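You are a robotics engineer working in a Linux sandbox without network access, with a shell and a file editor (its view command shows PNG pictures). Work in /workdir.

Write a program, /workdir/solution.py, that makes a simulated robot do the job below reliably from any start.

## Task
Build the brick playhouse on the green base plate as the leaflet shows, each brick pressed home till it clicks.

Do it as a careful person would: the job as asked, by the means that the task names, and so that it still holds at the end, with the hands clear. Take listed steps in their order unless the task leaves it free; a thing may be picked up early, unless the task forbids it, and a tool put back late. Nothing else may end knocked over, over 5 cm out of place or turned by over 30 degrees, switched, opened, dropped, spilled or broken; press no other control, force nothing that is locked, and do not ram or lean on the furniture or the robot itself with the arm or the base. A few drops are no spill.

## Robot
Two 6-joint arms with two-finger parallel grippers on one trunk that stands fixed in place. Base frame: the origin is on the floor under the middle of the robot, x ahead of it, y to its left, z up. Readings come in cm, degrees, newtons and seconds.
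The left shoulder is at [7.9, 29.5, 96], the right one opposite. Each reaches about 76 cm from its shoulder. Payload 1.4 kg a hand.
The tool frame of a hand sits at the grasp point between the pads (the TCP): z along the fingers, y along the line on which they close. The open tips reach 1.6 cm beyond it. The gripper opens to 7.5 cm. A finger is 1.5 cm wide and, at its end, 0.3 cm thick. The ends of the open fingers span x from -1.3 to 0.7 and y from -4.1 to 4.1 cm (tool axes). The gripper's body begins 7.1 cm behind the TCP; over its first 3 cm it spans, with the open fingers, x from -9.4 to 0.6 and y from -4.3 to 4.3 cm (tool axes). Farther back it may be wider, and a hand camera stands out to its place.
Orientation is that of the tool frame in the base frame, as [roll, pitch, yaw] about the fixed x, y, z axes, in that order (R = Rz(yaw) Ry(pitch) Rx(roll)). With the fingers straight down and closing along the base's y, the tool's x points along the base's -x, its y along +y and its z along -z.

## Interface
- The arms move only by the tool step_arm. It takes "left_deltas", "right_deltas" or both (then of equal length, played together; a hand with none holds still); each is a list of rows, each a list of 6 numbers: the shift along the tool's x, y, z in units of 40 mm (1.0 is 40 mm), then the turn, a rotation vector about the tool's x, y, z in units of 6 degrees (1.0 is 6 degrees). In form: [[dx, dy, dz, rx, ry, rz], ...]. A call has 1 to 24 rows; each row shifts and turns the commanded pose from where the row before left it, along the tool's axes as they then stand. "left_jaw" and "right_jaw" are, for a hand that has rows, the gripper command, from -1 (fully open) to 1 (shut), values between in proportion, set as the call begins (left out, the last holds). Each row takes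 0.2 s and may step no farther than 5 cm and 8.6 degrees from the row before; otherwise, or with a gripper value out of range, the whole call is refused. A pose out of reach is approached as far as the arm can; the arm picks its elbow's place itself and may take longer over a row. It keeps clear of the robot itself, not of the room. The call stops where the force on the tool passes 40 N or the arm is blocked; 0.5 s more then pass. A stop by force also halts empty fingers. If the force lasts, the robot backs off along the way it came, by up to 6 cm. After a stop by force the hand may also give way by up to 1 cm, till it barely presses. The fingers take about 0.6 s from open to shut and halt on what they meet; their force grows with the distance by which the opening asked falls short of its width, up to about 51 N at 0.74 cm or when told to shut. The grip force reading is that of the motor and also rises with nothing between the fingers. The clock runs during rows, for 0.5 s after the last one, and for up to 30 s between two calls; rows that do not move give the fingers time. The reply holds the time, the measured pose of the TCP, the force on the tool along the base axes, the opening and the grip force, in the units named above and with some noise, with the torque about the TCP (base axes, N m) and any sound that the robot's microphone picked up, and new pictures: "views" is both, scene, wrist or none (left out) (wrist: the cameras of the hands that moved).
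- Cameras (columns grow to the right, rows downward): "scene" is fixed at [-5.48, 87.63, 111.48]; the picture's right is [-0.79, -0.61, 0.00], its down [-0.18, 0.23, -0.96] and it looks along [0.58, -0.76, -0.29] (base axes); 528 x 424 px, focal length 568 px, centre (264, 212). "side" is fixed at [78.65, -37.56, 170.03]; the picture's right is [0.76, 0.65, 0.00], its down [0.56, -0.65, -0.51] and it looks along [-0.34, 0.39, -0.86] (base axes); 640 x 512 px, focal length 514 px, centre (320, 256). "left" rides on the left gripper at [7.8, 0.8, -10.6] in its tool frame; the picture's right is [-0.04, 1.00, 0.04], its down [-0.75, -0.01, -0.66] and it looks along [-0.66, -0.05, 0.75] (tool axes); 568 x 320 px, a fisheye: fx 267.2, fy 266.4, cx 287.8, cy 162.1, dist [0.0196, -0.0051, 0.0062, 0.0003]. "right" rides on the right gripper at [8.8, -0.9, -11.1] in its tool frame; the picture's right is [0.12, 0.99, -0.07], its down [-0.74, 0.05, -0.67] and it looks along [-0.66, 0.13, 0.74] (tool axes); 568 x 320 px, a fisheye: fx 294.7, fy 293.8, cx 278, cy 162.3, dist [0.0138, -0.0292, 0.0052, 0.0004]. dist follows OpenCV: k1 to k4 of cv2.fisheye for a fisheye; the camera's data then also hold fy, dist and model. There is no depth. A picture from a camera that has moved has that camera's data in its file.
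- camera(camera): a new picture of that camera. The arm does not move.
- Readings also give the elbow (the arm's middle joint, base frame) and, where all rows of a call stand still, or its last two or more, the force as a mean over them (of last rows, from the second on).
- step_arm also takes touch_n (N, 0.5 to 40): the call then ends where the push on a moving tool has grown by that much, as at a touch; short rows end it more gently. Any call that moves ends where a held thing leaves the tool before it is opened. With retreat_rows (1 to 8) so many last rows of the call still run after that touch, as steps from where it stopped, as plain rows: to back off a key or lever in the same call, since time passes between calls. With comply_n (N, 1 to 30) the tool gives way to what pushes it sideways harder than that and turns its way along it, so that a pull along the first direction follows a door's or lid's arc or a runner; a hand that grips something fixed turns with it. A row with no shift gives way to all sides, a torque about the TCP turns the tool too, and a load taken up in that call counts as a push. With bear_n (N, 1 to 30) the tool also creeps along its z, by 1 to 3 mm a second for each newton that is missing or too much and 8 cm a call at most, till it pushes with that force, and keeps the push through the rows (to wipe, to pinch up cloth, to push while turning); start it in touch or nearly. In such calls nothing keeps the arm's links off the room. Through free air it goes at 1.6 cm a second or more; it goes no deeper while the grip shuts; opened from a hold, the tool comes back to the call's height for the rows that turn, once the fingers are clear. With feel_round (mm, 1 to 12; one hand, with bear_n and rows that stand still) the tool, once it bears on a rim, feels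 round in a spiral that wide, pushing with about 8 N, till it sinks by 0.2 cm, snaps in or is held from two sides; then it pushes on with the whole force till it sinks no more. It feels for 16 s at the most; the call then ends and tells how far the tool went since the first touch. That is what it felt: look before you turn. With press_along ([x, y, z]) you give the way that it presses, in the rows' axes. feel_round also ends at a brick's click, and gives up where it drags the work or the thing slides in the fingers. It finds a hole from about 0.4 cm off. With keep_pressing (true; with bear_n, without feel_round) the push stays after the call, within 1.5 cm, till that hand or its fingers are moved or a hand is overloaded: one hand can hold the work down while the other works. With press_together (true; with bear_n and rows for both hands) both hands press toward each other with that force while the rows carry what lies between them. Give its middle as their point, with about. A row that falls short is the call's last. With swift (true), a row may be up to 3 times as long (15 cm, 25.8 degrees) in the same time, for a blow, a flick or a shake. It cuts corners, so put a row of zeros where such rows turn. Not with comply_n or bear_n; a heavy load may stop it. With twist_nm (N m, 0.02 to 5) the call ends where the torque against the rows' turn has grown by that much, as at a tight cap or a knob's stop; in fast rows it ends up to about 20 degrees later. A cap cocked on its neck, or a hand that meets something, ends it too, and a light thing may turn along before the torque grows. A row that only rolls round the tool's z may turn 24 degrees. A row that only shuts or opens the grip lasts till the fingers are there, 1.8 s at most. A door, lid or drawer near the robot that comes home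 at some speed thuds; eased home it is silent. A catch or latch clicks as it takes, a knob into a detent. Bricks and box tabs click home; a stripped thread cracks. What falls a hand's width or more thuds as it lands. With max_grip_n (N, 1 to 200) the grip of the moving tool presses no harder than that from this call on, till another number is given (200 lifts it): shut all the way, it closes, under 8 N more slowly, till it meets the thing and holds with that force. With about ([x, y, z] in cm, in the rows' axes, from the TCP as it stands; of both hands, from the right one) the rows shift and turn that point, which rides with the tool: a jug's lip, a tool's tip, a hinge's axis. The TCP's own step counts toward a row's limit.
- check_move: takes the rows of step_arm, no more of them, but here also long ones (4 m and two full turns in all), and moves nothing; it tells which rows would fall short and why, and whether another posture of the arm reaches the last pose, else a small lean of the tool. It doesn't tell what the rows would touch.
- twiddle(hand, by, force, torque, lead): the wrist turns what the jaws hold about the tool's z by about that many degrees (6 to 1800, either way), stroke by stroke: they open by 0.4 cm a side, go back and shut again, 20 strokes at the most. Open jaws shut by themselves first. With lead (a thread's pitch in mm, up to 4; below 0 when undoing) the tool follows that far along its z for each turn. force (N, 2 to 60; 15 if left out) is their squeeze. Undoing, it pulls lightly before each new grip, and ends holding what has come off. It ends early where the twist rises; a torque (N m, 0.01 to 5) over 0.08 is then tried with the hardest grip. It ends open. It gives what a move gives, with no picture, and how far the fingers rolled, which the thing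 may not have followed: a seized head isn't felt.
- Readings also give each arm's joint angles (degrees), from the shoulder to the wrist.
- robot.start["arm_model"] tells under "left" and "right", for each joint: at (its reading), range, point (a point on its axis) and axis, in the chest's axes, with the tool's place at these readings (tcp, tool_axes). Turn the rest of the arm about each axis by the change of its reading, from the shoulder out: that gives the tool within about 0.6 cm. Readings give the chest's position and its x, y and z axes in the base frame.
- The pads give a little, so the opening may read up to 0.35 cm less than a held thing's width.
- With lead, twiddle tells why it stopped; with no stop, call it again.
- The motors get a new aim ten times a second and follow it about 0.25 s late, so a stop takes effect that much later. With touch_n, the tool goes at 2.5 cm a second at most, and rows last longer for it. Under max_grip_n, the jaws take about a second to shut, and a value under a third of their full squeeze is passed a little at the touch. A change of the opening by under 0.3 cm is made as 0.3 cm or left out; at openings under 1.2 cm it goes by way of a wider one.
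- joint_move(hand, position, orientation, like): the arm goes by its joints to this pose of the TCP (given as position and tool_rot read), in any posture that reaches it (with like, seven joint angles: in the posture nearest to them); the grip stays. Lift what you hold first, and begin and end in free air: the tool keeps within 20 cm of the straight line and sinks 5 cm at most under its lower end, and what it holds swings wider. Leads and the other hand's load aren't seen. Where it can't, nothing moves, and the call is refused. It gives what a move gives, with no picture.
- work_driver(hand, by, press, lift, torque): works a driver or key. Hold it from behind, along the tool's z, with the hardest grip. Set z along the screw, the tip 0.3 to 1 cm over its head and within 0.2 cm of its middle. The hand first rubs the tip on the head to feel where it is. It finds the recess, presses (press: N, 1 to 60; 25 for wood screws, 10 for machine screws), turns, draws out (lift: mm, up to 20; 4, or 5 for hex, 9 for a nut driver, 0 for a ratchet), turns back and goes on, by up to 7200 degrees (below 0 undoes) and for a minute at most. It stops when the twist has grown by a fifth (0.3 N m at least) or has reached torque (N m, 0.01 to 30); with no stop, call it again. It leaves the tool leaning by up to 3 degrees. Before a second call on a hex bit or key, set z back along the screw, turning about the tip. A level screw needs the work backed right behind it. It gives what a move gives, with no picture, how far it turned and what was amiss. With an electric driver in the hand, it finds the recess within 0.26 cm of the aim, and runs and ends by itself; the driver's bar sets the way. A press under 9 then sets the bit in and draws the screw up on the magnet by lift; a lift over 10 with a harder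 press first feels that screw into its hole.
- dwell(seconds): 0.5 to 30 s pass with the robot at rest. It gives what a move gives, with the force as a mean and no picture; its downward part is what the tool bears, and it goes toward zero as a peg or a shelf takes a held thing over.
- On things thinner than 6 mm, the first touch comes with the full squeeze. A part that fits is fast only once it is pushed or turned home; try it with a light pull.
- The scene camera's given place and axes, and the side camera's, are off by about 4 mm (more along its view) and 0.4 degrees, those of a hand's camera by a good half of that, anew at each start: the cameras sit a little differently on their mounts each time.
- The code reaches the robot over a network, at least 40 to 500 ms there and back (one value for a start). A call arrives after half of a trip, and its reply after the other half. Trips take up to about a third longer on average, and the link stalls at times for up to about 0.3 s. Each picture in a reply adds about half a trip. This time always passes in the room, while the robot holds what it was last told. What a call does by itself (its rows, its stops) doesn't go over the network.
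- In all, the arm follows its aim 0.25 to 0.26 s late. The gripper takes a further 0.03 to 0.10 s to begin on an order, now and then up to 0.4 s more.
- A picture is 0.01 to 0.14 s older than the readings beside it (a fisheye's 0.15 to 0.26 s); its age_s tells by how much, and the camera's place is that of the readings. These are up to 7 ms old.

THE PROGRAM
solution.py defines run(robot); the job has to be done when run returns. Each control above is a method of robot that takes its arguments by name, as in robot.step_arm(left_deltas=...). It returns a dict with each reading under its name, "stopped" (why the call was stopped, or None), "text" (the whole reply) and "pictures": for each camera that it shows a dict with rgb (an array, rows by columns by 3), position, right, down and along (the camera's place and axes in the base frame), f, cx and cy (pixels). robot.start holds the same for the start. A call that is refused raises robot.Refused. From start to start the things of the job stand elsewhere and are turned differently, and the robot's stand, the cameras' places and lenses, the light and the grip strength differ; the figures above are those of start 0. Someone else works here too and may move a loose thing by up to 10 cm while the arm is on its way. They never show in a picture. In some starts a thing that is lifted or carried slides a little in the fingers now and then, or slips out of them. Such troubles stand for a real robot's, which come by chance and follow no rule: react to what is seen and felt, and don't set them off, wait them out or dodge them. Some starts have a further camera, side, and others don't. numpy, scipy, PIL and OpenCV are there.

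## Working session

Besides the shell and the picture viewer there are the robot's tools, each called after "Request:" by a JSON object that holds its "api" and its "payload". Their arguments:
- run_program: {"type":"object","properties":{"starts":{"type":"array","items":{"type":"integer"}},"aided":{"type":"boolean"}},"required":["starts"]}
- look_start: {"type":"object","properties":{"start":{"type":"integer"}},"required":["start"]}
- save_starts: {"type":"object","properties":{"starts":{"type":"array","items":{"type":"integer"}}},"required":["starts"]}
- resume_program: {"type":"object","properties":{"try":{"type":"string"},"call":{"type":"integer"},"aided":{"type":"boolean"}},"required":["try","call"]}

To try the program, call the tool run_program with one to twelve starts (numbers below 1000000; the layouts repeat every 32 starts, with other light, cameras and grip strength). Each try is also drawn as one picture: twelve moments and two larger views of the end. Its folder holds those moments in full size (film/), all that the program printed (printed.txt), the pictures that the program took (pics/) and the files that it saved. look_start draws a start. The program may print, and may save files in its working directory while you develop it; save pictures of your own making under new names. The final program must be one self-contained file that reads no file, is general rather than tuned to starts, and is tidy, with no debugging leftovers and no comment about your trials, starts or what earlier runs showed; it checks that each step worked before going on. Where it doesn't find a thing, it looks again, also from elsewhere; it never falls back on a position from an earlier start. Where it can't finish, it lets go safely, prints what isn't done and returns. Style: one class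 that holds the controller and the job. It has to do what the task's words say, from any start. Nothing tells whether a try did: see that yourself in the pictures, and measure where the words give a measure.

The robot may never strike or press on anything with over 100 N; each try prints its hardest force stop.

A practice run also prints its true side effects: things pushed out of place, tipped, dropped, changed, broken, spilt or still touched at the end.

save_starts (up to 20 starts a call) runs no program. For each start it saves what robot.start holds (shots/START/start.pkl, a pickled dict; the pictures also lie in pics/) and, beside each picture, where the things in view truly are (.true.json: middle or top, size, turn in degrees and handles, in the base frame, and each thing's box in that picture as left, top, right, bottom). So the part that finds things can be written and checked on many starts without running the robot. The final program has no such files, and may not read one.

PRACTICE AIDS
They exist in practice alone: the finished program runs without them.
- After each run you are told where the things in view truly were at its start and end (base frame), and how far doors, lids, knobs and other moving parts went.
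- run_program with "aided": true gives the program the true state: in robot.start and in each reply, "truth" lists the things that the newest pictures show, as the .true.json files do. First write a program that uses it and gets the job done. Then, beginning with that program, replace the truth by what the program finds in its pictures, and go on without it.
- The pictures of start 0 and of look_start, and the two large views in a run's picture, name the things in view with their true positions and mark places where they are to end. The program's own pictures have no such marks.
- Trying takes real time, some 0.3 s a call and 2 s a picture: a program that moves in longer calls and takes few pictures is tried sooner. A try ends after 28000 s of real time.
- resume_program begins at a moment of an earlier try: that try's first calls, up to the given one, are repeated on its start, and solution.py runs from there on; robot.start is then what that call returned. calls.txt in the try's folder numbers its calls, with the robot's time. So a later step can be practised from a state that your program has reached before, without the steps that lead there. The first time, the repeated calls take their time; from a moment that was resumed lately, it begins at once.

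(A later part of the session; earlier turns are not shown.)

Request:
{"api": "run_program", "payload": {"starts": [343,353,354,355,356,357,358,359,360,361,370,375], "aided": true}}

```text
start 343: the program ran to its end; ended at 1555 s after 816 calls; force stops 0; side effects: none; picture: runs/039_start343/film.png
truly, at the start (base frame, cm): green base plate middle [63.0, -10.2, 74.8], turned -162.0 degrees; yellow two-by-three brick middle [56.1, 26.0, 75.5], turned -118.0 degrees; yellow two-by-three brick middle [36.9, 28.6, 75.1], turned -10.0 degrees; yellow one-by-two brick middle [45.3, 38.1, 74.6], turned -25.0 degrees; grey two-by-two building tile middle [41.2, -41.4, 73.7], turned 93.0 degrees; blue one-by-two brick middle [50.7, 32.8, 75.1], turned 87.0 degrees; blue one-by-two brick middle [49.2, -9.2, 75.5], turned -134.0 degrees; yellow one-by-six brick middle [57.6, -59.4, 74.6], turned -19.0 degrees; red round brick middle [61.0, -34.0, 75.5], turned -37.0 degrees; yellow one-by-six brick middle [46.1, -27.3, 75.5], turned -160.0 degrees; white one-by-two window frame middle [54.6, 20.7, 76.4], turned 121.0 degrees; white one-by-two window frame middle [47.0, -1.0, 76.4], turned -156.0 degrees; white three-by-six building plate middle [40.4, -10.8, 74.7], turned 7.0 degrees; yellow two-by-three brick middle [48.6, -49.2, 75.5], turned 174.0 degrees; orange two-by-three sloped brick middle [64.9, -25.7, 75.5], turned -157.0 degrees; orange two-by-three sloped brick middle [62.2, -45.6, 75.5], turned -116.0 degrees
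truly, at the end (base frame, cm): green base plate middle [50.1, -21.6, 74.8], turned -85.0 degrees; yellow two-by-three brick middle [47.8, -23.4, 82.5], turned -175.0 degrees; yellow two-by-three brick middle [47.5, -20.2, 76.1], turned -175.0 degrees; yellow one-by-two brick middle [46.2, -23.6, 76.1], turned 95.0 degrees; grey two-by-two building tile middle [53.4, -22.9, 75.3], turned 95.0 degrees; blue one-by-two brick middle [53.9, -19.7, 76.1], turned -85.0 degrees; blue one-by-two brick middle [54.5, -26.0, 76.1], turned -85.0 degrees; yellow one-by-six brick middle [46.2, -23.6, 80.0], turned -85.0 degrees; red round brick middle [52.7, -15.0, 76.1], turned 5.0 degrees; yellow one-by-six brick middle [46.2, -23.6, 78.0], turned 95.0 degrees; white one-by-two window frame middle [49.1, -20.1, 79.0], turned -85.0 degrees; white one-by-two window frame middle [49.7, -26.5, 79.0], turned -85.0 degrees; white three-by-six building plate middle [47.8, -23.4, 81.3], turned -85.0 degrees; yellow two-by-three brick middle [48.1, -26.6, 76.1], turned -175.0 degrees; orange two-by-three sloped brick middle [47.9, -25.0, 84.5], turned -85.0 degrees; orange two-by-three sloped brick middle [47.5, -20.2, 82.5], turned 95.0 degrees
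built 18

start 353: the program ran to its end; ended at 1272 s after 580 calls; force stops 0; side effects: none; picture: runs/039_start353/film.png
truly, at the start (base frame, cm): green base plate middle [47.8, -7.2, 76.0], turned -26.0 degrees; yellow two-by-three brick middle [55.4, 39.3, 76.3], turned 101.0 degrees; yellow two-by-three brick middle [45.0, -38.6, 76.6], turned 162.0 degrees; yellow one-by-two brick middle [39.4, 45.5, 75.7], turned 158.0 degrees; grey two-by-two building tile middle [33.2, -37.7, 75.8], turned 147.0 degrees; blue one-by-two brick middle [39.2, 34.9, 76.6], turned -75.0 degrees; blue one-by-two brick middle [36.6, 15.6, 76.6], turned -139.0 degrees; yellow one-by-six brick middle [41.5, -33.1, 76.6], turned -127.0 degrees; red round brick middle [33.3, -27.6, 76.6], turned 155.0 degrees; yellow one-by-six brick middle [52.2, -20.6, 76.6], turned 36.0 degrees; white one-by-two window frame middle [48.5, 23.1, 77.6], turned 71.0 degrees; white one-by-two window frame middle [35.8, 12.0, 77.6], turned -85.0 degrees; white three-by-six building plate middle [47.6, 9.6, 76.0], turned 97.0 degrees; yellow two-by-three brick middle [52.1, -36.8, 76.6], turned 119.0 degrees; orange two-by-three sloped brick middle [33.1, -15.7, 76.6], turned 108.0 degrees; orange two-by-three sloped brick middle [53.5, 21.4, 76.6], turned -167.0 degrees
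truly, at the end (base frame, cm): green base plate middle [42.3, 0.8, 76.0], turned -111.0 degrees; yellow two-by-three brick middle [39.5, 0.1, 83.7], turned 159.0 degrees; yellow two-by-three brick middle [38.3, -2.9, 77.3], turned -21.0 degrees; yellow one-by-two brick middle [38.0, 0.7, 77.3], turned 69.0 degrees; grey two-by-two building tile middle [44.7, -1.9, 76.4], turned -111.0 degrees; blue one-by-two brick middle [44.3, -5.1, 77.3], turned -111.0 degrees; blue one-by-two brick middle [46.6, 0.8, 77.3], turned -111.0 degrees; yellow one-by-six brick middle [38.0, 0.7, 79.2], turned -111.0 degrees; red round brick middle [47.5, 5.6, 77.3], turned -111.0 degrees; yellow one-by-six brick middle [38.0, 0.7, 81.1], turned 69.0 degrees; white one-by-two window frame middle [42.1, 2.5, 80.1], turned 69.0 degrees; white one-by-two window frame middle [39.8, -3.5, 80.1], turned -111.0 degrees; white three-by-six building plate middle [39.5, 0.1, 82.4], turned -111.0 degrees; yellow two-by-three brick middle [40.6, 3.1, 77.3], turned 159.0 degrees; orange two-by-three sloped brick middle [40.6, 3.1, 83.7], turned 70.0 degrees; orange two-by-three sloped brick middle [40.0, 1.6, 85.6], turned 69.0 degrees
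built 18

start 354: the program ran to its end; ended at 1559 s after 629 calls; force stops 0; side effects: none; picture: runs/039_start354/film.png
truly, at the start (base frame, cm): green base plate middle [56.9, -6.3, 75.3], turned 84.0 degrees; yellow two-by-three brick middle [47.1, -20.8, 76.0], turned 64.0 degrees; yellow two-by-three brick middle [55.1, 34.3, 76.0], turned -148.0 degrees; yellow one-by-two brick middle [46.9, -5.1, 76.0], turned -125.0 degrees; grey two-by-two building tile middle [54.0, -28.9, 75.1], turned 115.0 degrees; blue one-by-two brick middle [45.9, 40.0, 75.1], turned -162.0 degrees; blue one-by-two brick middle [49.0, 36.0, 76.0], turned -8.0 degrees; yellow one-by-six brick middle [38.8, -30.1, 76.0], turned 122.0 degrees; red round brick middle [42.7, -7.2, 76.0], turned -35.0 degrees; yellow one-by-six brick middle [35.3, -18.0, 76.0], turned -158.0 degrees; white one-by-two window frame middle [39.0, 26.4, 76.9], turned 9.0 degrees; white one-by-two window frame middle [52.3, 13.0, 76.9], turned -147.0 degrees; white three-by-six building plate middle [36.3, 1.3, 75.3], turned -71.0 degrees; yellow two-by-three brick middle [41.8, -48.5, 75.1], turned 66.0 degrees; orange two-by-three sloped brick middle [48.7, 28.7, 76.0], turned 40.0 degrees; orange two-by-three sloped brick middle [31.3, -40.0, 75.7], turned -21.0 degrees
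truly, at the end (base frame, cm): green base plate middle [41.8, 0.4, 75.3], turned 87.0 degrees; yellow two-by-three brick middle [39.4, 2.2, 76.6], turned 177.0 degrees; yellow two-by-three brick middle [39.1, -4.2, 76.6], turned 177.0 degrees; yellow one-by-two brick middle [37.7, -1.0, 76.6], turned 87.0 degrees; grey two-by-two building tile middle [44.9, -1.3, 75.7], turned 87.0 degrees; blue one-by-two brick middle [45.5, -4.5, 76.6], turned 88.0 degrees; blue one-by-two brick middle [45.8, 1.9, 76.6], turned -92.0 degrees; yellow one-by-six brick middle [37.7, -1.0, 78.5], turned -93.0 degrees; red round brick middle [45.3, 6.7, 76.6], turned 177.0 degrees; yellow one-by-six brick middle [37.7, -1.0, 80.4], turned -93.0 degrees; white one-by-two window frame middle [40.7, -4.3, 79.5], turned 87.0 degrees; white one-by-two window frame middle [41.0, 2.1, 79.5], turned -93.0 degrees; white three-by-six building plate middle [39.3, -1.0, 81.7], turned 87.0 degrees; yellow two-by-three brick middle [39.3, -1.0, 83.0], turned 177.0 degrees; orange two-by-three sloped brick middle [39.1, -4.2, 83.0], turned -93.0 degrees; orange two-by-three sloped brick middle [39.2, -2.6, 84.9], turned -93.0 degrees
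built 18

start 355: the program ran to its end; ended at 1702 s after 732 calls; force stops 1, the hardest at 40 N; side effects: none; picture: runs/039_start355/film.png
truly, at the start (base frame, cm): green base plate middle [44.7, -2.7, 74.4], turned -179.0 degrees; yellow two-by-three brick middle [21.0, 21.5, 74.7], turned 163.0 degrees; yellow two-by-three brick middle [37.5, 19.3, 75.1], turned 32.0 degrees; yellow one-by-two brick middle [36.5, 37.7, 74.2], turned -21.0 degrees; grey two-by-two building tile middle [44.1, -33.8, 74.2], turned 125.0 degrees; blue one-by-two brick middle [36.1, 28.3, 75.1], turned 62.0 degrees; blue one-by-two brick middle [28.5, -4.3, 75.1], turned 95.0 degrees; yellow one-by-six brick middle [21.1, -44.2, 75.1], turned -133.0 degrees; red round brick middle [27.8, 2.4, 75.1], turned -170.0 degrees; yellow one-by-six brick middle [30.3, -26.2, 75.1], turned 72.0 degrees; white one-by-two window frame middle [21.7, 31.8, 75.1], turned 96.0 degrees; white one-by-two window frame middle [22.6, -22.4, 76.0], turned -36.0 degrees; white three-by-six building plate middle [24.9, -14.3, 74.4], turned 27.0 degrees; yellow two-by-three brick middle [32.3, -59.6, 74.2], turned -52.0 degrees; orange two-by-three sloped brick middle [43.6, -25.2, 75.1], turned -35.0 degrees; orange two-by-three sloped brick middle [18.1, -35.9, 74.6], turned 86.0 degrees
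truly, at the end (base frame, cm): green base plate middle [44.2, -2.4, 74.4], turned -179.0 degrees; yellow two-by-three brick middle [42.6, 0.0, 82.1], turned 91.0 degrees; yellow two-by-three brick middle [45.8, 0.0, 75.7], turned 91.0 degrees; yellow one-by-two brick middle [42.6, 1.6, 75.7], turned -179.0 degrees; grey two-by-two building tile middle [42.6, -5.6, 74.9], turned -89.0 degrees; blue one-by-two brick middle [45.8, -6.4, 75.7], turned -179.0 degrees; blue one-by-two brick middle [39.4, -6.5, 75.7], turned 1.0 degrees; yellow one-by-six brick middle [42.6, 1.6, 79.6], turned -180.0 degrees; red round brick middle [50.6, -5.6, 75.7], turned -179.0 degrees; yellow one-by-six brick middle [42.6, 1.6, 77.6], turned 0.0 degrees; white one-by-two window frame middle [45.8, -1.6, 78.6], turned -179.0 degrees; white one-by-two window frame middle [39.4, -1.7, 78.6], turned 1.0 degrees; white three-by-six building plate middle [42.6, 0.0, 80.8], turned 1.0 degrees; yellow two-by-three brick middle [39.4, -0.1, 75.7], turned -89.0 degrees; orange two-by-three sloped brick middle [45.8, 0.0, 82.1], turned 0.0 degrees; orange two-by-three sloped brick middle [44.2, 0.0, 84.0], turned 1.0 degrees
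built 18

start 356: the program ran to its end; ended at 1747 s after 718 calls; force stops 1, the hardest at 43 N; side effects: none; picture: runs/039_start356/film.png
truly, at the start (base frame, cm): green base plate middle [54.9, 12.8, 75.7], turned 95.0 degrees; yellow two-by-three brick middle [40.5, -23.9, 76.3], turned 53.0 degrees; yellow two-by-three brick middle [41.9, 48.5, 76.3], turned -62.0 degrees; yellow one-by-two brick middle [45.0, 53.2, 76.3], turned -147.0 degrees; grey two-by-two building tile middle [58.8, -14.8, 75.4], turned -103.0 degrees; blue one-by-two brick middle [47.8, 61.6, 75.4], turned 56.0 degrees; blue one-by-two brick middle [32.5, 33.5, 75.8], turned 5.0 degrees; yellow one-by-six brick middle [46.1, -12.5, 76.3], turned -178.0 degrees; red round brick middle [56.8, -32.9, 75.4], turned -107.0 degrees; yellow one-by-six brick middle [34.9, -2.8, 76.3], turned -128.0 degrees; white one-by-two window frame middle [35.0, 41.9, 77.3], turned 61.0 degrees; white one-by-two window frame middle [32.3, 14.1, 76.7], turned 5.0 degrees; white three-by-six building plate middle [43.6, 33.5, 75.7], turned 79.0 degrees; yellow two-by-three brick middle [54.3, -23.4, 76.3], turned -62.0 degrees; orange two-by-three sloped brick middle [40.6, -3.6, 76.3], turned -85.0 degrees; orange two-by-three sloped brick middle [52.2, 51.7, 76.3], turned 44.0 degrees
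truly, at the end (base frame, cm): green base plate middle [45.1, 8.7, 75.7], turned 54.0 degrees; yellow two-by-three brick middle [44.1, 11.4, 76.9], turned -36.0 degrees; yellow two-by-three brick middle [40.3, 6.3, 76.9], turned 144.0 degrees; yellow one-by-two brick middle [40.9, 9.8, 76.9], turned -126.0 degrees; grey two-by-two building tile middle [46.7, 5.5, 76.1], turned -126.0 degrees; blue one-by-two brick middle [45.5, 2.5, 76.9], turned -126.0 degrees; blue one-by-two brick middle [49.3, 7.6, 76.9], turned 54.0 degrees; yellow one-by-six brick middle [41.0, 9.8, 80.8], turned 54.0 degrees; red round brick middle [51.5, 12.0, 76.9], turned -36.0 degrees; yellow one-by-six brick middle [41.0, 9.8, 78.9], turned 54.0 degrees; white one-by-two window frame middle [41.6, 5.3, 79.8], turned 54.0 degrees; white one-by-two window frame middle [45.4, 10.5, 79.8], turned 54.0 degrees; white three-by-six building plate middle [42.2, 8.8, 82.1], turned 54.0 degrees; yellow two-by-three brick middle [42.2, 8.8, 83.3], turned -36.0 degrees; orange two-by-three sloped brick middle [43.2, 10.1, 85.3], turned 54.0 degrees; orange two-by-three sloped brick middle [44.1, 11.4, 83.3], turned 54.0 degrees
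built 18

start 357: the program ran to its end; ended at 1179 s after 546 calls; force stops 2, the hardest at 40 N; side effects: none; picture: runs/039_start357/film.png
truly, at the start (base frame, cm): green base plate middle [42.1, 5.0, 74.7], turned -90.0 degrees; yellow two-by-three brick middle [45.8, 40.3, 75.4], turned -121.0 degrees; yellow two-by-three brick middle [30.4, -4.8, 75.4], turned 169.0 degrees; yellow one-by-two brick middle [40.2, 43.0, 75.4], turned -54.0 degrees; grey two-by-two building tile middle [50.1, -22.4, 74.5], turned -177.0 degrees; blue one-by-two brick middle [30.0, 38.8, 75.4], turned 171.0 degrees; blue one-by-two brick middle [32.2, 8.4, 75.4], turned 155.0 degrees; yellow one-by-six brick middle [30.1, -36.1, 75.4], turned 7.0 degrees; red round brick middle [26.6, -25.5, 75.4], turned 116.0 degrees; yellow one-by-six brick middle [31.0, -13.8, 75.4], turned 82.0 degrees; white one-by-two window frame middle [30.9, 31.3, 76.3], turned 91.0 degrees; white one-by-two window frame middle [45.4, -10.0, 76.3], turned 35.0 degrees; white three-by-six building plate middle [35.0, 22.5, 74.7], turned 82.0 degrees; yellow two-by-three brick middle [38.7, -47.4, 74.5], turned 88.0 degrees; orange two-by-three sloped brick middle [26.8, -11.5, 75.4], turned 171.0 degrees; orange two-by-three sloped brick middle [44.6, -36.1, 75.4], turned -54.0 degrees
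truly, at the end (base frame, cm): green base plate middle [41.8, 5.3, 74.7], turned -90.0 degrees; yellow two-by-three brick middle [39.4, 0.5, 76.0], turned -180.0 degrees; yellow two-by-three brick middle [39.4, 3.7, 82.4], turned -180.0 degrees; yellow one-by-two brick middle [37.8, 3.7, 76.0], turned 90.0 degrees; grey two-by-two building tile middle [45.0, 3.8, 75.2], turned -90.0 degrees; blue one-by-two brick middle [45.8, 7.0, 76.0], turned 90.0 degrees; blue one-by-two brick middle [45.8, 0.6, 76.0], turned -90.0 degrees; yellow one-by-six brick middle [37.8, 3.7, 79.9], turned 90.0 degrees; red round brick middle [45.0, 11.8, 76.0], turned -89.0 degrees; yellow one-by-six brick middle [37.8, 3.7, 77.9], turned 90.0 degrees; white one-by-two window frame middle [41.0, 6.9, 78.9], turned 90.0 degrees; white one-by-two window frame middle [41.0, 0.5, 78.9], turned -90.0 degrees; white three-by-six building plate middle [39.4, 3.7, 81.1], turned 90.0 degrees; yellow two-by-three brick middle [39.4, 6.9, 76.0], turned -180.0 degrees; orange two-by-three sloped brick middle [39.4, 5.3, 84.3], turned 90.0 degrees; orange two-by-three sloped brick middle [39.4, 6.9, 82.4], turned 91.0 degrees
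built 18

start 358: the program ran to its end; ended at 1391 s after 700 calls; force stops 1, the hardest at 40 N; side effects: none; picture: runs/039_start358/film.png
truly, at the start (base frame, cm): green base plate middle [65.6, -12.5, 76.1], turned -78.0 degrees; yellow two-by-three brick middle [64.6, 33.5, 76.5], turned -40.0 degrees; yellow two-by-three brick middle [62.9, 17.8, 76.8], turned 95.0 degrees; yellow one-by-two brick middle [54.9, 27.1, 76.8], turned -139.0 degrees; grey two-by-two building tile middle [57.8, -32.6, 75.9], turned 88.0 degrees; blue one-by-two brick middle [60.7, 30.8, 76.8], turned -67.0 degrees; blue one-by-two brick middle [43.5, -10.1, 76.8], turned -96.0 degrees; yellow one-by-six brick middle [40.9, -39.1, 76.8], turned -169.0 degrees; red round brick middle [58.1, -38.5, 76.8], turned -96.0 degrees; yellow one-by-six brick middle [48.2, -26.7, 76.8], turned -100.0 degrees; white one-by-two window frame middle [49.1, 19.2, 77.7], turned 48.0 degrees; white one-by-two window frame middle [51.9, -25.9, 77.7], turned -95.0 degrees; white three-by-six building plate middle [44.3, -1.2, 76.1], turned -169.0 degrees; yellow two-by-three brick middle [42.1, -27.3, 76.8], turned -33.0 degrees; orange two-by-three sloped brick middle [63.0, -46.9, 76.8], turned 31.0 degrees; orange two-by-three sloped brick middle [44.6, -53.0, 76.3], turned -171.0 degrees
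truly, at the end (base frame, cm): green base plate middle [53.0, -21.8, 76.1], turned -166.0 degrees; yellow two-by-three brick middle [54.0, -19.1, 77.4], turned 104.0 degrees; yellow two-by-three brick middle [50.9, -19.9, 83.8], turned 104.0 degrees; yellow one-by-two brick middle [50.5, -18.4, 77.4], turned -166.0 degrees; grey two-by-two building tile middle [52.3, -25.3, 76.5], turned 104.0 degrees; blue one-by-two brick middle [55.6, -25.3, 77.4], turned -166.0 degrees; blue one-by-two brick middle [49.4, -26.9, 77.4], turned -166.0 degrees; yellow one-by-six brick middle [50.5, -18.4, 81.2], turned -166.0 degrees; red round brick middle [60.0, -23.4, 77.4], turned -76.0 degrees; yellow one-by-six brick middle [50.5, -18.4, 79.3], turned 14.0 degrees; white one-by-two window frame middle [54.4, -20.7, 80.3], turned -166.0 degrees; white one-by-two window frame middle [48.2, -22.3, 80.3], turned -166.0 degrees; white three-by-six building plate middle [50.9, -19.9, 82.5], turned -166.0 degrees; yellow two-by-three brick middle [47.8, -20.7, 77.4], turned -76.0 degrees; orange two-by-three sloped brick middle [52.4, -19.5, 85.7], turned 14.0 degrees; orange two-by-three sloped brick middle [47.8, -20.7, 83.8], turned -166.0 degrees
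built 18

start 359: the program ran to its end; ended at 1445 s after 640 calls; force stops 1, the hardest at 40 N; side effects: none; picture: runs/039_start359/film.png
truly, at the start (base frame, cm): green base plate middle [56.6, -9.4, 76.3], turned -136.0 degrees; yellow two-by-three brick middle [36.6, 16.3, 76.9], turned -166.0 degrees; yellow two-by-three brick middle [45.6, 19.1, 76.9], turned -71.0 degrees; yellow one-by-two brick middle [48.5, 25.7, 76.9], turned -13.0 degrees; grey two-by-two building tile middle [66.5, -31.4, 76.1], turned 169.0 degrees; blue one-by-two brick middle [44.9, 29.5, 76.9], turned 37.0 degrees; blue one-by-two brick middle [45.5, -1.3, 76.9], turned -60.0 degrees; yellow one-by-six brick middle [45.7, -47.2, 76.9], turned -132.0 degrees; red round brick middle [61.2, -40.4, 76.9], turned 87.0 degrees; yellow one-by-six brick middle [59.5, -26.0, 76.9], turned 119.0 degrees; white one-by-two window frame middle [54.9, 26.3, 77.9], turned 114.0 degrees; white one-by-two window frame middle [41.8, -14.6, 77.9], turned -146.0 degrees; white three-by-six building plate middle [45.7, 7.1, 76.3], turned -176.0 degrees; yellow two-by-three brick middle [40.9, -29.8, 76.9], turned 163.0 degrees; orange two-by-three sloped brick middle [56.2, -48.7, 76.9], turned 17.0 degrees; orange two-by-three sloped brick middle [42.5, -40.5, 76.9], turned -59.0 degrees
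truly, at the end (base frame, cm): green base plate middle [45.5, -2.1, 76.3], turned -85.0 degrees; yellow two-by-three brick middle [43.0, -0.7, 77.6], turned -175.0 degrees; yellow two-by-three brick middle [43.3, -3.8, 84.0], turned 5.0 degrees; yellow one-by-two brick middle [41.7, -4.0, 77.6], turned -85.0 degrees; grey two-by-two building tile middle [48.9, -3.4, 76.7], turned -85.0 degrees; blue one-by-two brick middle [49.4, -0.1, 77.6], turned -85.0 degrees; blue one-by-two brick middle [49.9, -6.5, 77.6], turned -85.0 degrees; yellow one-by-six brick middle [41.7, -4.0, 79.5], turned -85.0 degrees; red round brick middle [48.2, 4.6, 77.6], turned -175.0 degrees; yellow one-by-six brick middle [41.7, -4.0, 81.4], turned 95.0 degrees; white one-by-two window frame middle [44.6, -0.5, 80.4], turned 95.0 degrees; white one-by-two window frame middle [45.1, -6.9, 80.4], turned -85.0 degrees; white three-by-six building plate middle [43.3, -3.8, 82.7], turned 95.0 degrees; yellow two-by-three brick middle [43.5, -7.0, 77.6], turned -175.0 degrees; orange two-by-three sloped brick middle [43.1, -2.2, 85.9], turned 95.0 degrees; orange two-by-three sloped brick middle [43.5, -7.0, 84.0], turned -85.0 degrees
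built 18

start 360: the program ran to its end; ended at 1927 s after 842 calls; force stops 0; side effects: none; picture: runs/039_start360/film.png
truly, at the start (base frame, cm): green base plate middle [52.8, 3.3, 76.0], turned -110.0 degrees; yellow two-by-three brick middle [59.3, -27.3, 76.6], turned -109.0 degrees; yellow two-by-three brick middle [59.2, 32.7, 76.6], turned 144.0 degrees; yellow one-by-two brick middle [55.0, 44.6, 76.6], turned -66.0 degrees; grey two-by-two building tile middle [34.9, -15.7, 75.4], turned -110.0 degrees; blue one-by-two brick middle [45.7, 53.8, 75.7], turned 37.0 degrees; blue one-by-two brick middle [37.0, 24.9, 75.7], turned 6.0 degrees; yellow one-by-six brick middle [34.3, -20.0, 76.4], turned 179.0 degrees; red round brick middle [54.6, -41.0, 75.7], turned -128.0 degrees; yellow one-by-six brick middle [46.6, -11.7, 76.6], turned -11.0 degrees; white one-by-two window frame middle [45.5, 36.5, 77.6], turned -78.0 degrees; white one-by-two window frame middle [41.3, 11.3, 77.6], turned -18.0 degrees; white three-by-six building plate middle [50.4, 25.1, 76.0], turned 81.0 degrees; yellow two-by-three brick middle [41.5, -29.7, 76.6], turned -111.0 degrees; orange two-by-three sloped brick middle [58.5, -10.9, 76.6], turned 42.0 degrees; orange two-by-three sloped brick middle [57.7, 40.2, 76.6], turned 125.0 degrees
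truly, at the end (base frame, cm): green base plate middle [44.6, -1.5, 76.0], turned -94.0 degrees; yellow two-by-three brick middle [42.3, 0.2, 77.3], turned 176.0 degrees; yellow two-by-three brick middle [42.1, -2.9, 83.7], turned -4.0 degrees; yellow one-by-two brick middle [40.5, -2.8, 77.3], turned 86.0 degrees; grey two-by-two building tile middle [47.7, -3.3, 76.4], turned 176.0 degrees; blue one-by-two brick middle [48.7, -0.2, 77.3], turned -94.0 degrees; blue one-by-two brick middle [48.2, -6.6, 77.3], turned 86.0 degrees; yellow one-by-six brick middle [40.5, -2.8, 79.2], turned -94.0 degrees; red round brick middle [48.2, 4.6, 77.3], turned 86.0 degrees; yellow one-by-six brick middle [40.5, -2.8, 81.1], turned 86.0 degrees; white one-by-two window frame middle [43.5, -6.3, 80.1], turned 86.0 degrees; white one-by-two window frame middle [43.9, 0.1, 80.1], turned 86.0 degrees; white three-by-six building plate middle [42.1, -3.0, 82.4], turned 86.0 degrees; yellow two-by-three brick middle [41.9, -6.1, 77.3], turned -4.0 degrees; orange two-by-three sloped brick middle [40.7, -25.3, 76.6], turned 101.0 degrees; orange two-by-three sloped brick middle [57.8, 40.2, 76.6], turned 125.0 degrees
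built 13

start 361: the program ran to its end; ended at 1305 s after 586 calls; force stops 1, the hardest at 40 N; side effects: none; picture: runs/039_start361/film.png
truly, at the start (base frame, cm): green base plate middle [54.0, 6.8, 74.8], turned -91.0 degrees; yellow two-by-three brick middle [50.9, 40.0, 75.5], turned -8.0 degrees; yellow two-by-three brick middle [48.7, 31.6, 75.5], turned -67.0 degrees; yellow one-by-two brick middle [39.7, 40.3, 75.5], turned -6.0 degrees; grey two-by-two building tile middle [29.1, -16.7, 73.7], turned 84.0 degrees; blue one-by-two brick middle [39.6, 43.6, 75.5], turned -171.0 degrees; blue one-by-two brick middle [39.6, 15.2, 75.5], turned -57.0 degrees; yellow one-by-six brick middle [36.8, -28.0, 75.5], turned 91.0 degrees; red round brick middle [42.6, -21.3, 75.5], turned 74.0 degrees; yellow one-by-six brick middle [39.7, -13.2, 75.5], turned -23.0 degrees; white one-by-two window frame middle [30.5, 33.5, 75.5], turned 59.0 degrees; white one-by-two window frame middle [51.7, 18.6, 76.4], turned 15.0 degrees; white three-by-six building plate middle [43.3, 22.9, 74.8], turned -67.0 degrees; yellow two-by-three brick middle [52.2, -14.6, 75.5], turned 19.0 degrees; orange two-by-three sloped brick middle [51.1, -29.7, 75.5], turned 111.0 degrees; orange two-by-three sloped brick middle [47.4, -43.6, 74.6], turned -47.0 degrees
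truly, at the end (base frame, cm): green base plate middle [45.1, 1.2, 74.8], turned -126.0 degrees; yellow two-by-three brick middle [40.4, -1.3, 76.1], turned 144.0 degrees; yellow two-by-three brick middle [44.1, 3.9, 76.1], turned -36.0 degrees; yellow one-by-two brick middle [40.9, 2.3, 76.1], turned 54.0 degrees; grey two-by-two building tile middle [46.8, -2.0, 75.3], turned -36.0 degrees; blue one-by-two brick middle [45.6, -5.0, 76.1], turned -126.0 degrees; blue one-by-two brick middle [49.3, 0.2, 76.1], turned -126.0 degrees; yellow one-by-six brick middle [40.9, 2.3, 80.0], turned -126.0 degrees; red round brick middle [51.5, 4.5, 76.1], turned 144.0 degrees; yellow one-by-six brick middle [40.9, 2.3, 78.0], turned 54.0 degrees; white one-by-two window frame middle [45.4, 3.0, 79.0], turned 54.0 degrees; white one-by-two window frame middle [41.7, -2.2, 79.0], turned 54.0 degrees; white three-by-six building plate middle [42.2, 1.3, 81.3], turned 54.0 degrees; yellow two-by-three brick middle [42.2, 1.3, 82.5], turned -36.0 degrees; orange two-by-three sloped brick middle [41.3, 0.0, 84.5], turned -126.0 degrees; orange two-by-three sloped brick middle [43.2, 2.6, 84.5], turned 54.0 degrees
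built 18

start 370: the program ran to its end; ended at 336 s after 103 calls; force stops 0; side effects: playhouse is still touched; picture: runs/039_start370/film.png
truly, at the start (base frame, cm): green base plate middle [58.4, 15.5, 74.6], turned -86.0 degrees; yellow two-by-three brick middle [35.1, 45.3, 74.8], turned 75.0 degrees; yellow two-by-three brick middle [38.2, 3.7, 75.2], turned 103.0 degrees; yellow one-by-two brick middle [46.8, 66.7, 74.3], turned -177.0 degrees; grey two-by-two building tile middle [53.7, -26.1, 73.5], turned 179.0 degrees; blue one-by-two brick middle [51.0, 57.4, 75.2], turned 30.0 degrees; blue one-by-two brick middle [34.3, 36.2, 74.3], turned 130.0 degrees; yellow one-by-six brick middle [36.3, -25.1, 75.0], turned -86.0 degrees; red round brick middle [45.4, 33.3, 75.2], turned 180.0 degrees; yellow one-by-six brick middle [43.1, 0.8, 75.2], turned 68.0 degrees; white one-by-two window frame middle [35.6, 54.6, 75.3], turned -33.0 degrees; white one-by-two window frame middle [44.1, 13.2, 76.2], turned 13.0 degrees; white three-by-six building plate middle [39.0, 26.5, 74.6], turned -47.0 degrees; yellow two-by-three brick middle [49.8, 41.9, 75.2], turned 170.0 degrees; orange two-by-three sloped brick middle [55.2, 45.3, 75.2], turned -147.0 degrees; orange two-by-three sloped brick middle [53.7, -9.7, 75.2], turned 170.0 degrees
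truly, at the end (base frame, cm): green base plate middle [23.7, 47.5, 98.4], turned -135.0 degrees; yellow two-by-three brick middle [35.1, 45.3, 74.8], turned 75.0 degrees; yellow two-by-three brick middle [38.2, 3.7, 75.2], turned 103.0 degrees; yellow one-by-two brick middle [46.8, 66.7, 74.3], turned -177.0 degrees; grey two-by-two building tile middle [53.7, -26.1, 73.5], turned 179.0 degrees; blue one-by-two brick middle [51.0, 57.4, 75.2], turned 30.0 degrees; blue one-by-two brick middle [34.3, 36.2, 74.3], turned 130.0 degrees; yellow one-by-six brick middle [36.3, -25.1, 75.0], turned -86.0 degrees; red round brick middle [45.4, 33.3, 75.2], turned 180.0 degrees; yellow one-by-six brick middle [43.1, 0.8, 75.2], turned 68.0 degrees; white one-by-two window frame middle [35.6, 54.6, 75.3], turned -33.0 degrees; white one-by-two window frame middle [40.1, 57.2, 76.2], turned -160.0 degrees; white three-by-six building plate middle [39.0, 26.5, 74.6], turned -47.0 degrees; yellow two-by-three brick middle [49.8, 41.9, 75.2], turned 170.0 degrees; orange two-by-three sloped brick middle [55.2, 45.3, 75.2], turned -147.0 degrees; orange two-by-three sloped brick middle [53.7, -9.7, 75.2], turned 170.0 degrees
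built 0

start 375: the program ran to its end; ended at 1502 s after 794 calls; force stops 0; side effects: none; picture: runs/039_start375/film.png
truly, at the start (base frame, cm): green base plate middle [63.0, -10.2, 74.8], turned -162.0 degrees; yellow two-by-three brick middle [56.1, 26.0, 75.5], turned -118.0 degrees; yellow two-by-three brick middle [36.9, 28.6, 75.1], turned -10.0 degrees; yellow one-by-two brick middle [45.3, 38.1, 74.6], turned -25.0 degrees; grey two-by-two building tile middle [41.2, -41.4, 73.7], turned 93.0 degrees; blue one-by-two brick middle [50.7, 32.8, 75.1], turned 87.0 degrees; blue one-by-two brick middle [49.2, -9.3, 75.5], turned -134.0 degrees; yellow one-by-six brick middle [57.6, -59.4, 74.6], turned -19.0 degrees; red round brick middle [61.0, -34.0, 75.5], turned -37.0 degrees; yellow one-by-six brick middle [46.1, -27.3, 75.5], turned -160.0 degrees; white one-by-two window frame middle [54.6, 20.7, 76.4], turned 121.0 degrees; white one-by-two window frame middle [47.0, -1.0, 76.4], turned -156.0 degrees; white three-by-six building plate middle [40.4, -10.8, 74.7], turned 7.0 degrees; yellow two-by-three brick middle [48.6, -49.2, 75.5], turned 174.0 degrees; orange two-by-three sloped brick middle [64.9, -25.7, 75.5], turned -157.0 degrees; orange two-by-three sloped brick middle [62.2, -45.6, 75.5], turned -116.0 degrees
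truly, at the end (base frame, cm): green base plate middle [49.3, -25.8, 74.8], turned -81.0 degrees; yellow two-by-three brick middle [47.2, -27.7, 82.5], turned -171.0 degrees; yellow two-by-three brick middle [46.7, -24.6, 76.1], turned 9.0 degrees; yellow one-by-two brick middle [45.6, -28.0, 76.1], turned 99.0 degrees; grey two-by-two building tile middle [52.7, -26.9, 75.3], turned 99.0 degrees; blue one-by-two brick middle [53.0, -23.6, 76.1], turned 99.0 degrees; blue one-by-two brick middle [54.0, -29.9, 76.1], turned 99.0 degrees; yellow one-by-six brick middle [45.6, -28.0, 80.0], turned -81.0 degrees; red round brick middle [51.4, -19.0, 76.1], turned 99.0 degrees; yellow one-by-six brick middle [45.6, -28.0, 78.1], turned -81.0 degrees; white one-by-two window frame middle [48.2, -24.3, 79.0], turned -81.0 degrees; white one-by-two window frame middle [49.2, -30.6, 79.0], turned -81.0 degrees; white three-by-six building plate middle [47.2, -27.7, 81.3], turned -81.0 degrees; yellow two-by-three brick middle [47.7, -30.9, 76.1], turned 9.0 degrees; orange two-by-three sloped brick middle [47.4, -29.3, 84.5], turned -81.0 degrees; orange two-by-three sloped brick middle [46.7, -24.6, 82.5], turned 99.0 degrees
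built 18
```

```bash
cd /workdir; cat runs/039_start370/log.txt | cut -c1-200; dev/cl 039_start370 55 103 2>&1 | cut -c1-200
```

```text
[0|0] === 0 making room t 0.0 cpu 0 min 0.0
[2|0] === 0 looking round t 9.5 cpu 0 min 0.1
[43|17] survey {} [0.74 0.74 0.75 0.8 ] mat [15.87 42.  ]
[43|17] === 0 step 1 t 120.5 cpu 14 min 2.3
[43|17] site [58.71 15.54] -85 -> [48.9  14.05] 71 [788.78 342.64  23.21] 1
[43|17] pick white window [44.04 13.16 76.24] lean 0 sc 0.94
[49|18]   grip left sc 0.93 slant 0 miss [ 0.06 -0.02  0.06] {}
[52|19]   held sc 0.82 [-0.06 -0.13 -0.01 -0.01 -0.27  0.  ] gap 3.07
[52|19]   put down [40.98 57.65 74.4 ] lean 0 tip 0
[55|20]   held sc 0.78 [-0.01  0.    0.01 -0.01  0.23  0.  ] gap 3.07
Giving up, as the fingertips are caught between the studs. Not pressed home: yellow 1x2 brick (step 2), yellow 2x3 brick (step 2), yellow 2x3 brick (step 2), grey tile (step 3), blue 1x2 brick (step 3
[102|21] === 0 getting the hands clear t 331.3 cpu 17 min 10.3
[103|21] END built 0 t 335.7 cpu 17 MB 473
55 l 0 [40.8 57.7 80.4] lag [ 0.2 -0.  -0.1] sl 0 gap 3.07 F [ 1. -0.  0.] slack 27   
56 l 1 [40.6 57.6 77.5] lag [-0.1 -0.1 -1.2] sl 0 gap 3.07 F [-0.  0.  5.] slack 33   
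57 l 1 [40.5 57.6 77.7] lag [ 0.1 -0.  -0.1] sl 0 gap 3.07 F [ 5.  4. -2.] slack 31   
58 l 0 [40.6 57.6 77.7] lag [ 0.1  0.  -0. ] sl 0 gap 4.76 F [ 1. -0. -0.] slack 31 {'gap': np.float64(4.8)}  
59 l 1 [40.5 57.4 81.7] lag [0.2 0.2 0.5] sl 0 gap 4.76 F [ 1.  0. -0.] slack 23   
60 l 15 [57.2 17.7 79. ] lag [-0.2  0.  -0.1] sl 0 gap 6.06 F [-0.  0. -1.] slack 13 {'gap': 6.08}  
61 l 0 [57.2 17.7 79. ] lag [-0.2  0.  -0.1] sl 0 gap 6.06 F [1. 0. 0.] slack 13   
62 l 1 [56.4 17.8 77.1] lag [ 0.2 -0.1  0.4] sl 0 gap 6.06 F [ 2. -1. -1.] slack 13   
63 l 1 [56.9 17.6 77.7] lag [-0.  -0.1  0.1] sl 0 gap 6.06 F [11. -1. -1.] slack 14   
64 l 1 [56.6 17.5 77.2] lag [ 0.1 -0.   0.3] sl 0 gap 6.06 F [3. 0. 0.] slack 14   
65 l 1 [56.6 17.6 77.4] lag [ 0.2 -0.   0.3] sl 0 gap 6.06 F [-7.  1.  0.] slack 14   
66 l 1 [56.8 17.6 77.5] lag [0.1 0.  0.1] sl 0 gap 6.06 F [-2.  0. -0.] slack 14   
67 l 1 [56.8 17.6 77.5] lag [ 0.  0. -0.] sl 0 gap 6.06 F [ 2.  0. -0.] slack 14   
68 l 1 [56.5 17.7 77.3] lag [ 0.2 -0.1  0.1] sl 0 gap 6.06 F [-11.   1.   2.] slack 14   
69 l 2 [56.9 17.4 76.7] lag [-0.6  0.4 -1.3] sl 1 gap 6.06 F [-9.  2.  3.] slack 14   
70 l 0 [56.4 17.6 76.3] lag [-0.2  0.2 -0.9] sl 1 gap 0.0 F [-1.  1.  3.] slack 14 {'gap': 0}  
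71 l 1 [56.5 17.6 76.4] lag [-0.   0.  -0.1] sl 0 gap 0.0 F [ 4. -0. -0.] slack 14   
72 l 0 [56.6 17.6 76.4] lag [-0.1  0.1 -0.1] sl 0 gap 0.0 F [ 2. -0.  1.] slack 14 {'gap': 0.42}  
73 l 0 [56.6 17.6 76.4] lag [-0.1  0.1 -0.1] sl 0 gap 0.0 F [3. 0. 0.] slack 14 {'gap': 0}  
74 l 0 [56.6 17.6 76.4] lag [-0.1  0.1 -0.1] sl 0 gap 0.0 F [ 3. -0.  1.] slack 14 {'gap': np.float64(0.14)}  
75 l 1 [56.4 17.7 76.8] lag [ 0.2 -0.1  0.4] sl 0 gap 0.0 F [10. -2. -3.] slack 14   
76 l 0 [56.3 17.6 76.6] lag [ 0.3 -0.1  0.5] sl 0 gap 0.0 F [ 2. -0. -2.] slack 14 {'gap': 0.6}  
77 l 0 [56.3 17.6 76.6] lag [ 0.3 -0.1  0.5] sl 0 gap 0.0 F [2. 0. 0.] slack 14 {'gap': 0}  
78 l 0 [56.3 17.6 76.6] lag [ 0.3 -0.1  0.5] sl 0 gap 0.0 F [2. 0. 0.] slack 14 {'gap': np.float64(0.1)}  
79 l 0 [56.3 17.6 76.6] lag [ 0.3 -0.1  0.5] sl 0 gap 0.0 F [ 2. -1. -1.] slack 14 {'gap': 0.6}  
80 l 0 [56.3 17.6 76.6] lag [ 0.3 -0.1  0.5] sl 0 gap 0.0 F [ 2. -0. -1.] slack 14 {'gap': 0}  
81 l 0 [56.3 17.6 76.6] lag [ 0.3 -0.   0.6] sl 0 gap 0.0 F [ 3. -0. -1.] slack 14 {'gap': np.float64(0.17)}  
82 l 0 [56.3 17.6 76.6] lag [ 0.3 -0.   0.6] sl 0 gap 0.0 F [ 2. -1. -2.] slack 14 {'gap': 0.6}  
83 l 0 [56.3 17.6 76.6] lag [ 0.3 -0.   0.6] sl 0 gap 0.0 F [ 3. -1. -1.] slack 14 {'gap': 0}  
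84 l 0 [56.3 17.6 76.6] lag [ 0.3 -0.   0.6] sl 0 gap 0.0 F [3. 0. 0.] slack 14 {'gap': np.float64(0.07)}  
85 l 0 [56.3 17.6 76.6] lag [ 0.3 -0.   0.6] sl 0 gap 0.0 F [ 3.  0. -1.] slack 14 {'gap': 0.6}  
86 l 0 [56.3 17.6 76.6] lag [ 0.3 -0.   0.6] sl 0 gap 0.0 F [ 2. -0.  0.] slack 14 {'gap': 0}  
87 l 0 [56.3 17.6 76.6] lag [ 0.3 -0.   0.6] sl 0 gap 0.0 F [ 2. -1. -0.] slack 14 {'gap': np.float64(0.2)}  
88 l 0 [56.3 17.6 76.6] lag [ 0.3 -0.   0.6] sl 0 gap 0.0 F [ 3. -1. -1.] slack 14 {'gap': 0.6}  
89 l 0 [56.3 17.6 76.6] lag [ 0.3 -0.   0.6] sl 0 gap 0.0 F [ 3. -1. -0.] slack 14 {'gap': 0}  
90 l 0 [56.3 17.6 76.6] lag [ 0.3 -0.   0.6] sl 0 gap 0.0 F [ 3. -1. -1.] slack 14 {'gap': np.float64(0.14)}  
91 l 0 [56.3 17.6 76.6] lag [ 0.3 -0.   0.6] sl 0 gap 0.0 F [ 2. -1. -0.] slack 14 {'gap': 0.6}  
92 l 0 [56.3 17.6 76.6] lag [ 0.3 -0.   0.6] sl 0 gap 0.0 F [ 2. -0. -1.] slack 14 {'gap': 0}  
93 l 0 [56.3 17.6 76.6] lag [ 0.3 -0.   0.6] sl 0 gap 0.0 F [ 3. -1.  0.] slack 14 {'gap': np.float64(0.1)}  
94 l 0 [56.3 17.6 76.6] lag [ 0.3 -0.   0.6] sl 0 gap 0.0 F [ 4. -1.  0.] slack 14 {'gap': 0.6}  
95 l 0 [56.3 17.6 76.6] lag [ 0.3 -0.   0.6] sl 0 gap 0.0 F [ 2. -0.  0.] slack 14 {'gap': 0}  
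96 l 0 [56.3 17.6 76.6] lag [ 0.3 -0.   0.6] sl 0 gap 0.0 F [ 4. -1. -2.] slack 14 {'gap': np.float64(0.17)}  
97 l 0 [56.3 17.6 76.6] lag [ 0.3 -0.   0.6] sl 0 gap 0.0 F [ 3. -0. -1.] slack 14 {'gap': 0.6}  
98 l 0 [56.3 17.6 76.6] lag [ 0.3 -0.   0.6] sl 0 gap 0.0 F [ 2. -0.  1.] slack 14 {'gap': 0}  
99 l 0 [56.3 17.6 76.6] lag [ 0.3 -0.   0.6] sl 0 gap 0.0 F [ 3.  0. -0.] slack 14 {'gap': np.float64(0.07)}  
100 l 0 [56.3 17.6 76.6] lag [ 0.3 -0.   0.6] sl 0 gap 0.0 F [ 2. -0. -0.] slack 14 {'gap': 0.6}  
101 l 0 [56.3 17.6 76.6] lag [ 0.3 -0.   0.6] sl 0 gap 0.0 F [ 3. -1.  1.] slack 14 {'gap': 0}  
102 l 0 [56.3 17.6 76.6] lag [ 0.3 -0.   0.6] sl 0 gap 0.0 F [ 4. -0. -1.] slack 14 {'gap': np.float64(0.2)}  
103 l 18 [ 24.2  50.3 100.4] lag [-0.1 -0.2  0.4] sl 0 gap 0.0 F [-0. -1. -1.] slack 1   
```

```bash
cd /workdir && awk '/=== 13 /,0' runs/039_start360/log.txt | grep -v "held sc\| seat " | cut -c1-170 | head -90; cat runs/039_start360/tb.txt | tail -5
```

```text
[575|176] === 13 orange slope t 1216.3 cpu 90 min 44.4
[575|176] pick orange slope [37.17 12.43 76.18] lean 14 sc 0.83
[583|177]   grip right sc 0.81 slant 14 miss [-0.01 -0.11  0.01] {'right': -0.11, 'left': 0.05}
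[597|184]   engaged True [] slant 0
[601|186]   off 0.38 [-0.24 -0.38  0.61] right slant 9
[607|188]   off 0.37 [-0.31 -0.26  0.44] right slant 9
[612|190]   off 0.40 [-0.33 -0.26  0.43] right slant 9
step 7: the orange slope has not clicked; trying again
[620|194] pick orange slope [38.43 40.17 75.95] lean 12 sc 0.84
[628|195]   grip left sc 0.79 slant 12 miss [ 0.13 -0.02  0.  ] {'right': -0.11, 'left': 0.05}
[631|196]   put down [44.13 26.54 75.65] lean 0 tip 0
[631|196]   vanished [('orange slope', array([41., -7., 84.]))]
[644|200] pick orange slope [44.13 26.54 76.61] lean 0 sc 0.80
[652|201]   grip left sc 0.91 slant 11 miss [ 0.09 -0.04  0.13] {'right': -0.11, 'left': 0.05}
step 7: the orange slope is not over its seat; trying again
[670|212]   engaged False [] slant 10
[672|214]   STICKS False
step 7: the orange slope does not go onto its studs; trying again
[672|214]   put down [44.46 31.03 75.53] lean 0 tip 0
[672|214]   vanished [('orange slope', array([41., -7., 84.]))]
[687|218] pick orange slope [44.46 31.03 76.49] lean 0 sc 0.80
[696|219]   grip left sc 0.92 slant 22 miss [-0.03  0.09  0.03] {'right': -0.11, 'left': 0.05}
[711|229]   engaged False [] slant 22
[713|231]   STICKS False
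step 7: the orange slope does not go onto its studs; trying again
[725|240]   engaged False [] slant 22
[727|242]   STICKS False
step 7: the orange slope does not go onto its studs; trying again
[738|251]   engaged False [] slant 22
[740|253]   STICKS False
step 7: the orange slope does not go onto its studs; trying again
[740|253]   put down [43.03 11.58 75.53] lean 0 tip 0
[740|253]   vanished [('orange slope', array([41., -7., 84.]))]
[757|257] pick orange slope [ 58.59 -11.41  76.27] lean 0 sc 0.90
[764|258]   grip right sc 0.90 slant 23 miss [0.13 0.05 0.06] {'right': -0.11, 'left': 0.05}
[767|259]   put down [ 41.33 -31.91  75.4 ] lean 0 tip 0
[767|259]   vanished [('orange slope', array([41., -7., 84.]))]
[781|263] pick orange slope [ 41.33 -31.91  76.36] lean 0 sc 0.80
[787|264]   grip right sc 0.82 slant 10 miss [ 0.12 -0.    0.09] {'right': -0.11, 'left': 0.05}
[804|275]   engaged False [] slant 11
[806|277]   STICKS False
step 7: the orange slope does not go onto its studs; trying again
[819|286]   engaged False [] slant 11
[821|288]   STICKS False
step 7: the orange slope does not go onto its studs; trying again
[833|297]   engaged False [] slant 12
[835|299]   STICKS False
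step 7: the orange slope does not go onto its studs; trying again
[835|299]   put down [ 41.88 -24.43  75.35] lean 0 tip 0
[835|299]   vanished [('orange slope', array([41., -7., 84.])), ('orange slope', array([ 41., -32.,  76.]))]
   !! stopped None ['right hand out of reach, approached as far as the arm can: row 14 (row 14: joint 4 at its end (1 is at the shoulder); short by 2.2 cm and 2.0 degrees
step 7: the right arm was stopped: out of reach; trying again
EXC KeyboardInterrupt()
[842|300] END built 13 t 1927.4 cpu 128 MB 417
    ~~~~~~~~~~~~^^
  File "/workdir/dev/frozen/wrap.py", line 64, in recover
    if s.troubles>MAXT or os.path.exists('/workdir/dev/STOP'): raise KeyboardInterrupt
                                                               ^^^^^^^^^^^^^^^^^^^^^^^
KeyboardInterrupt
```

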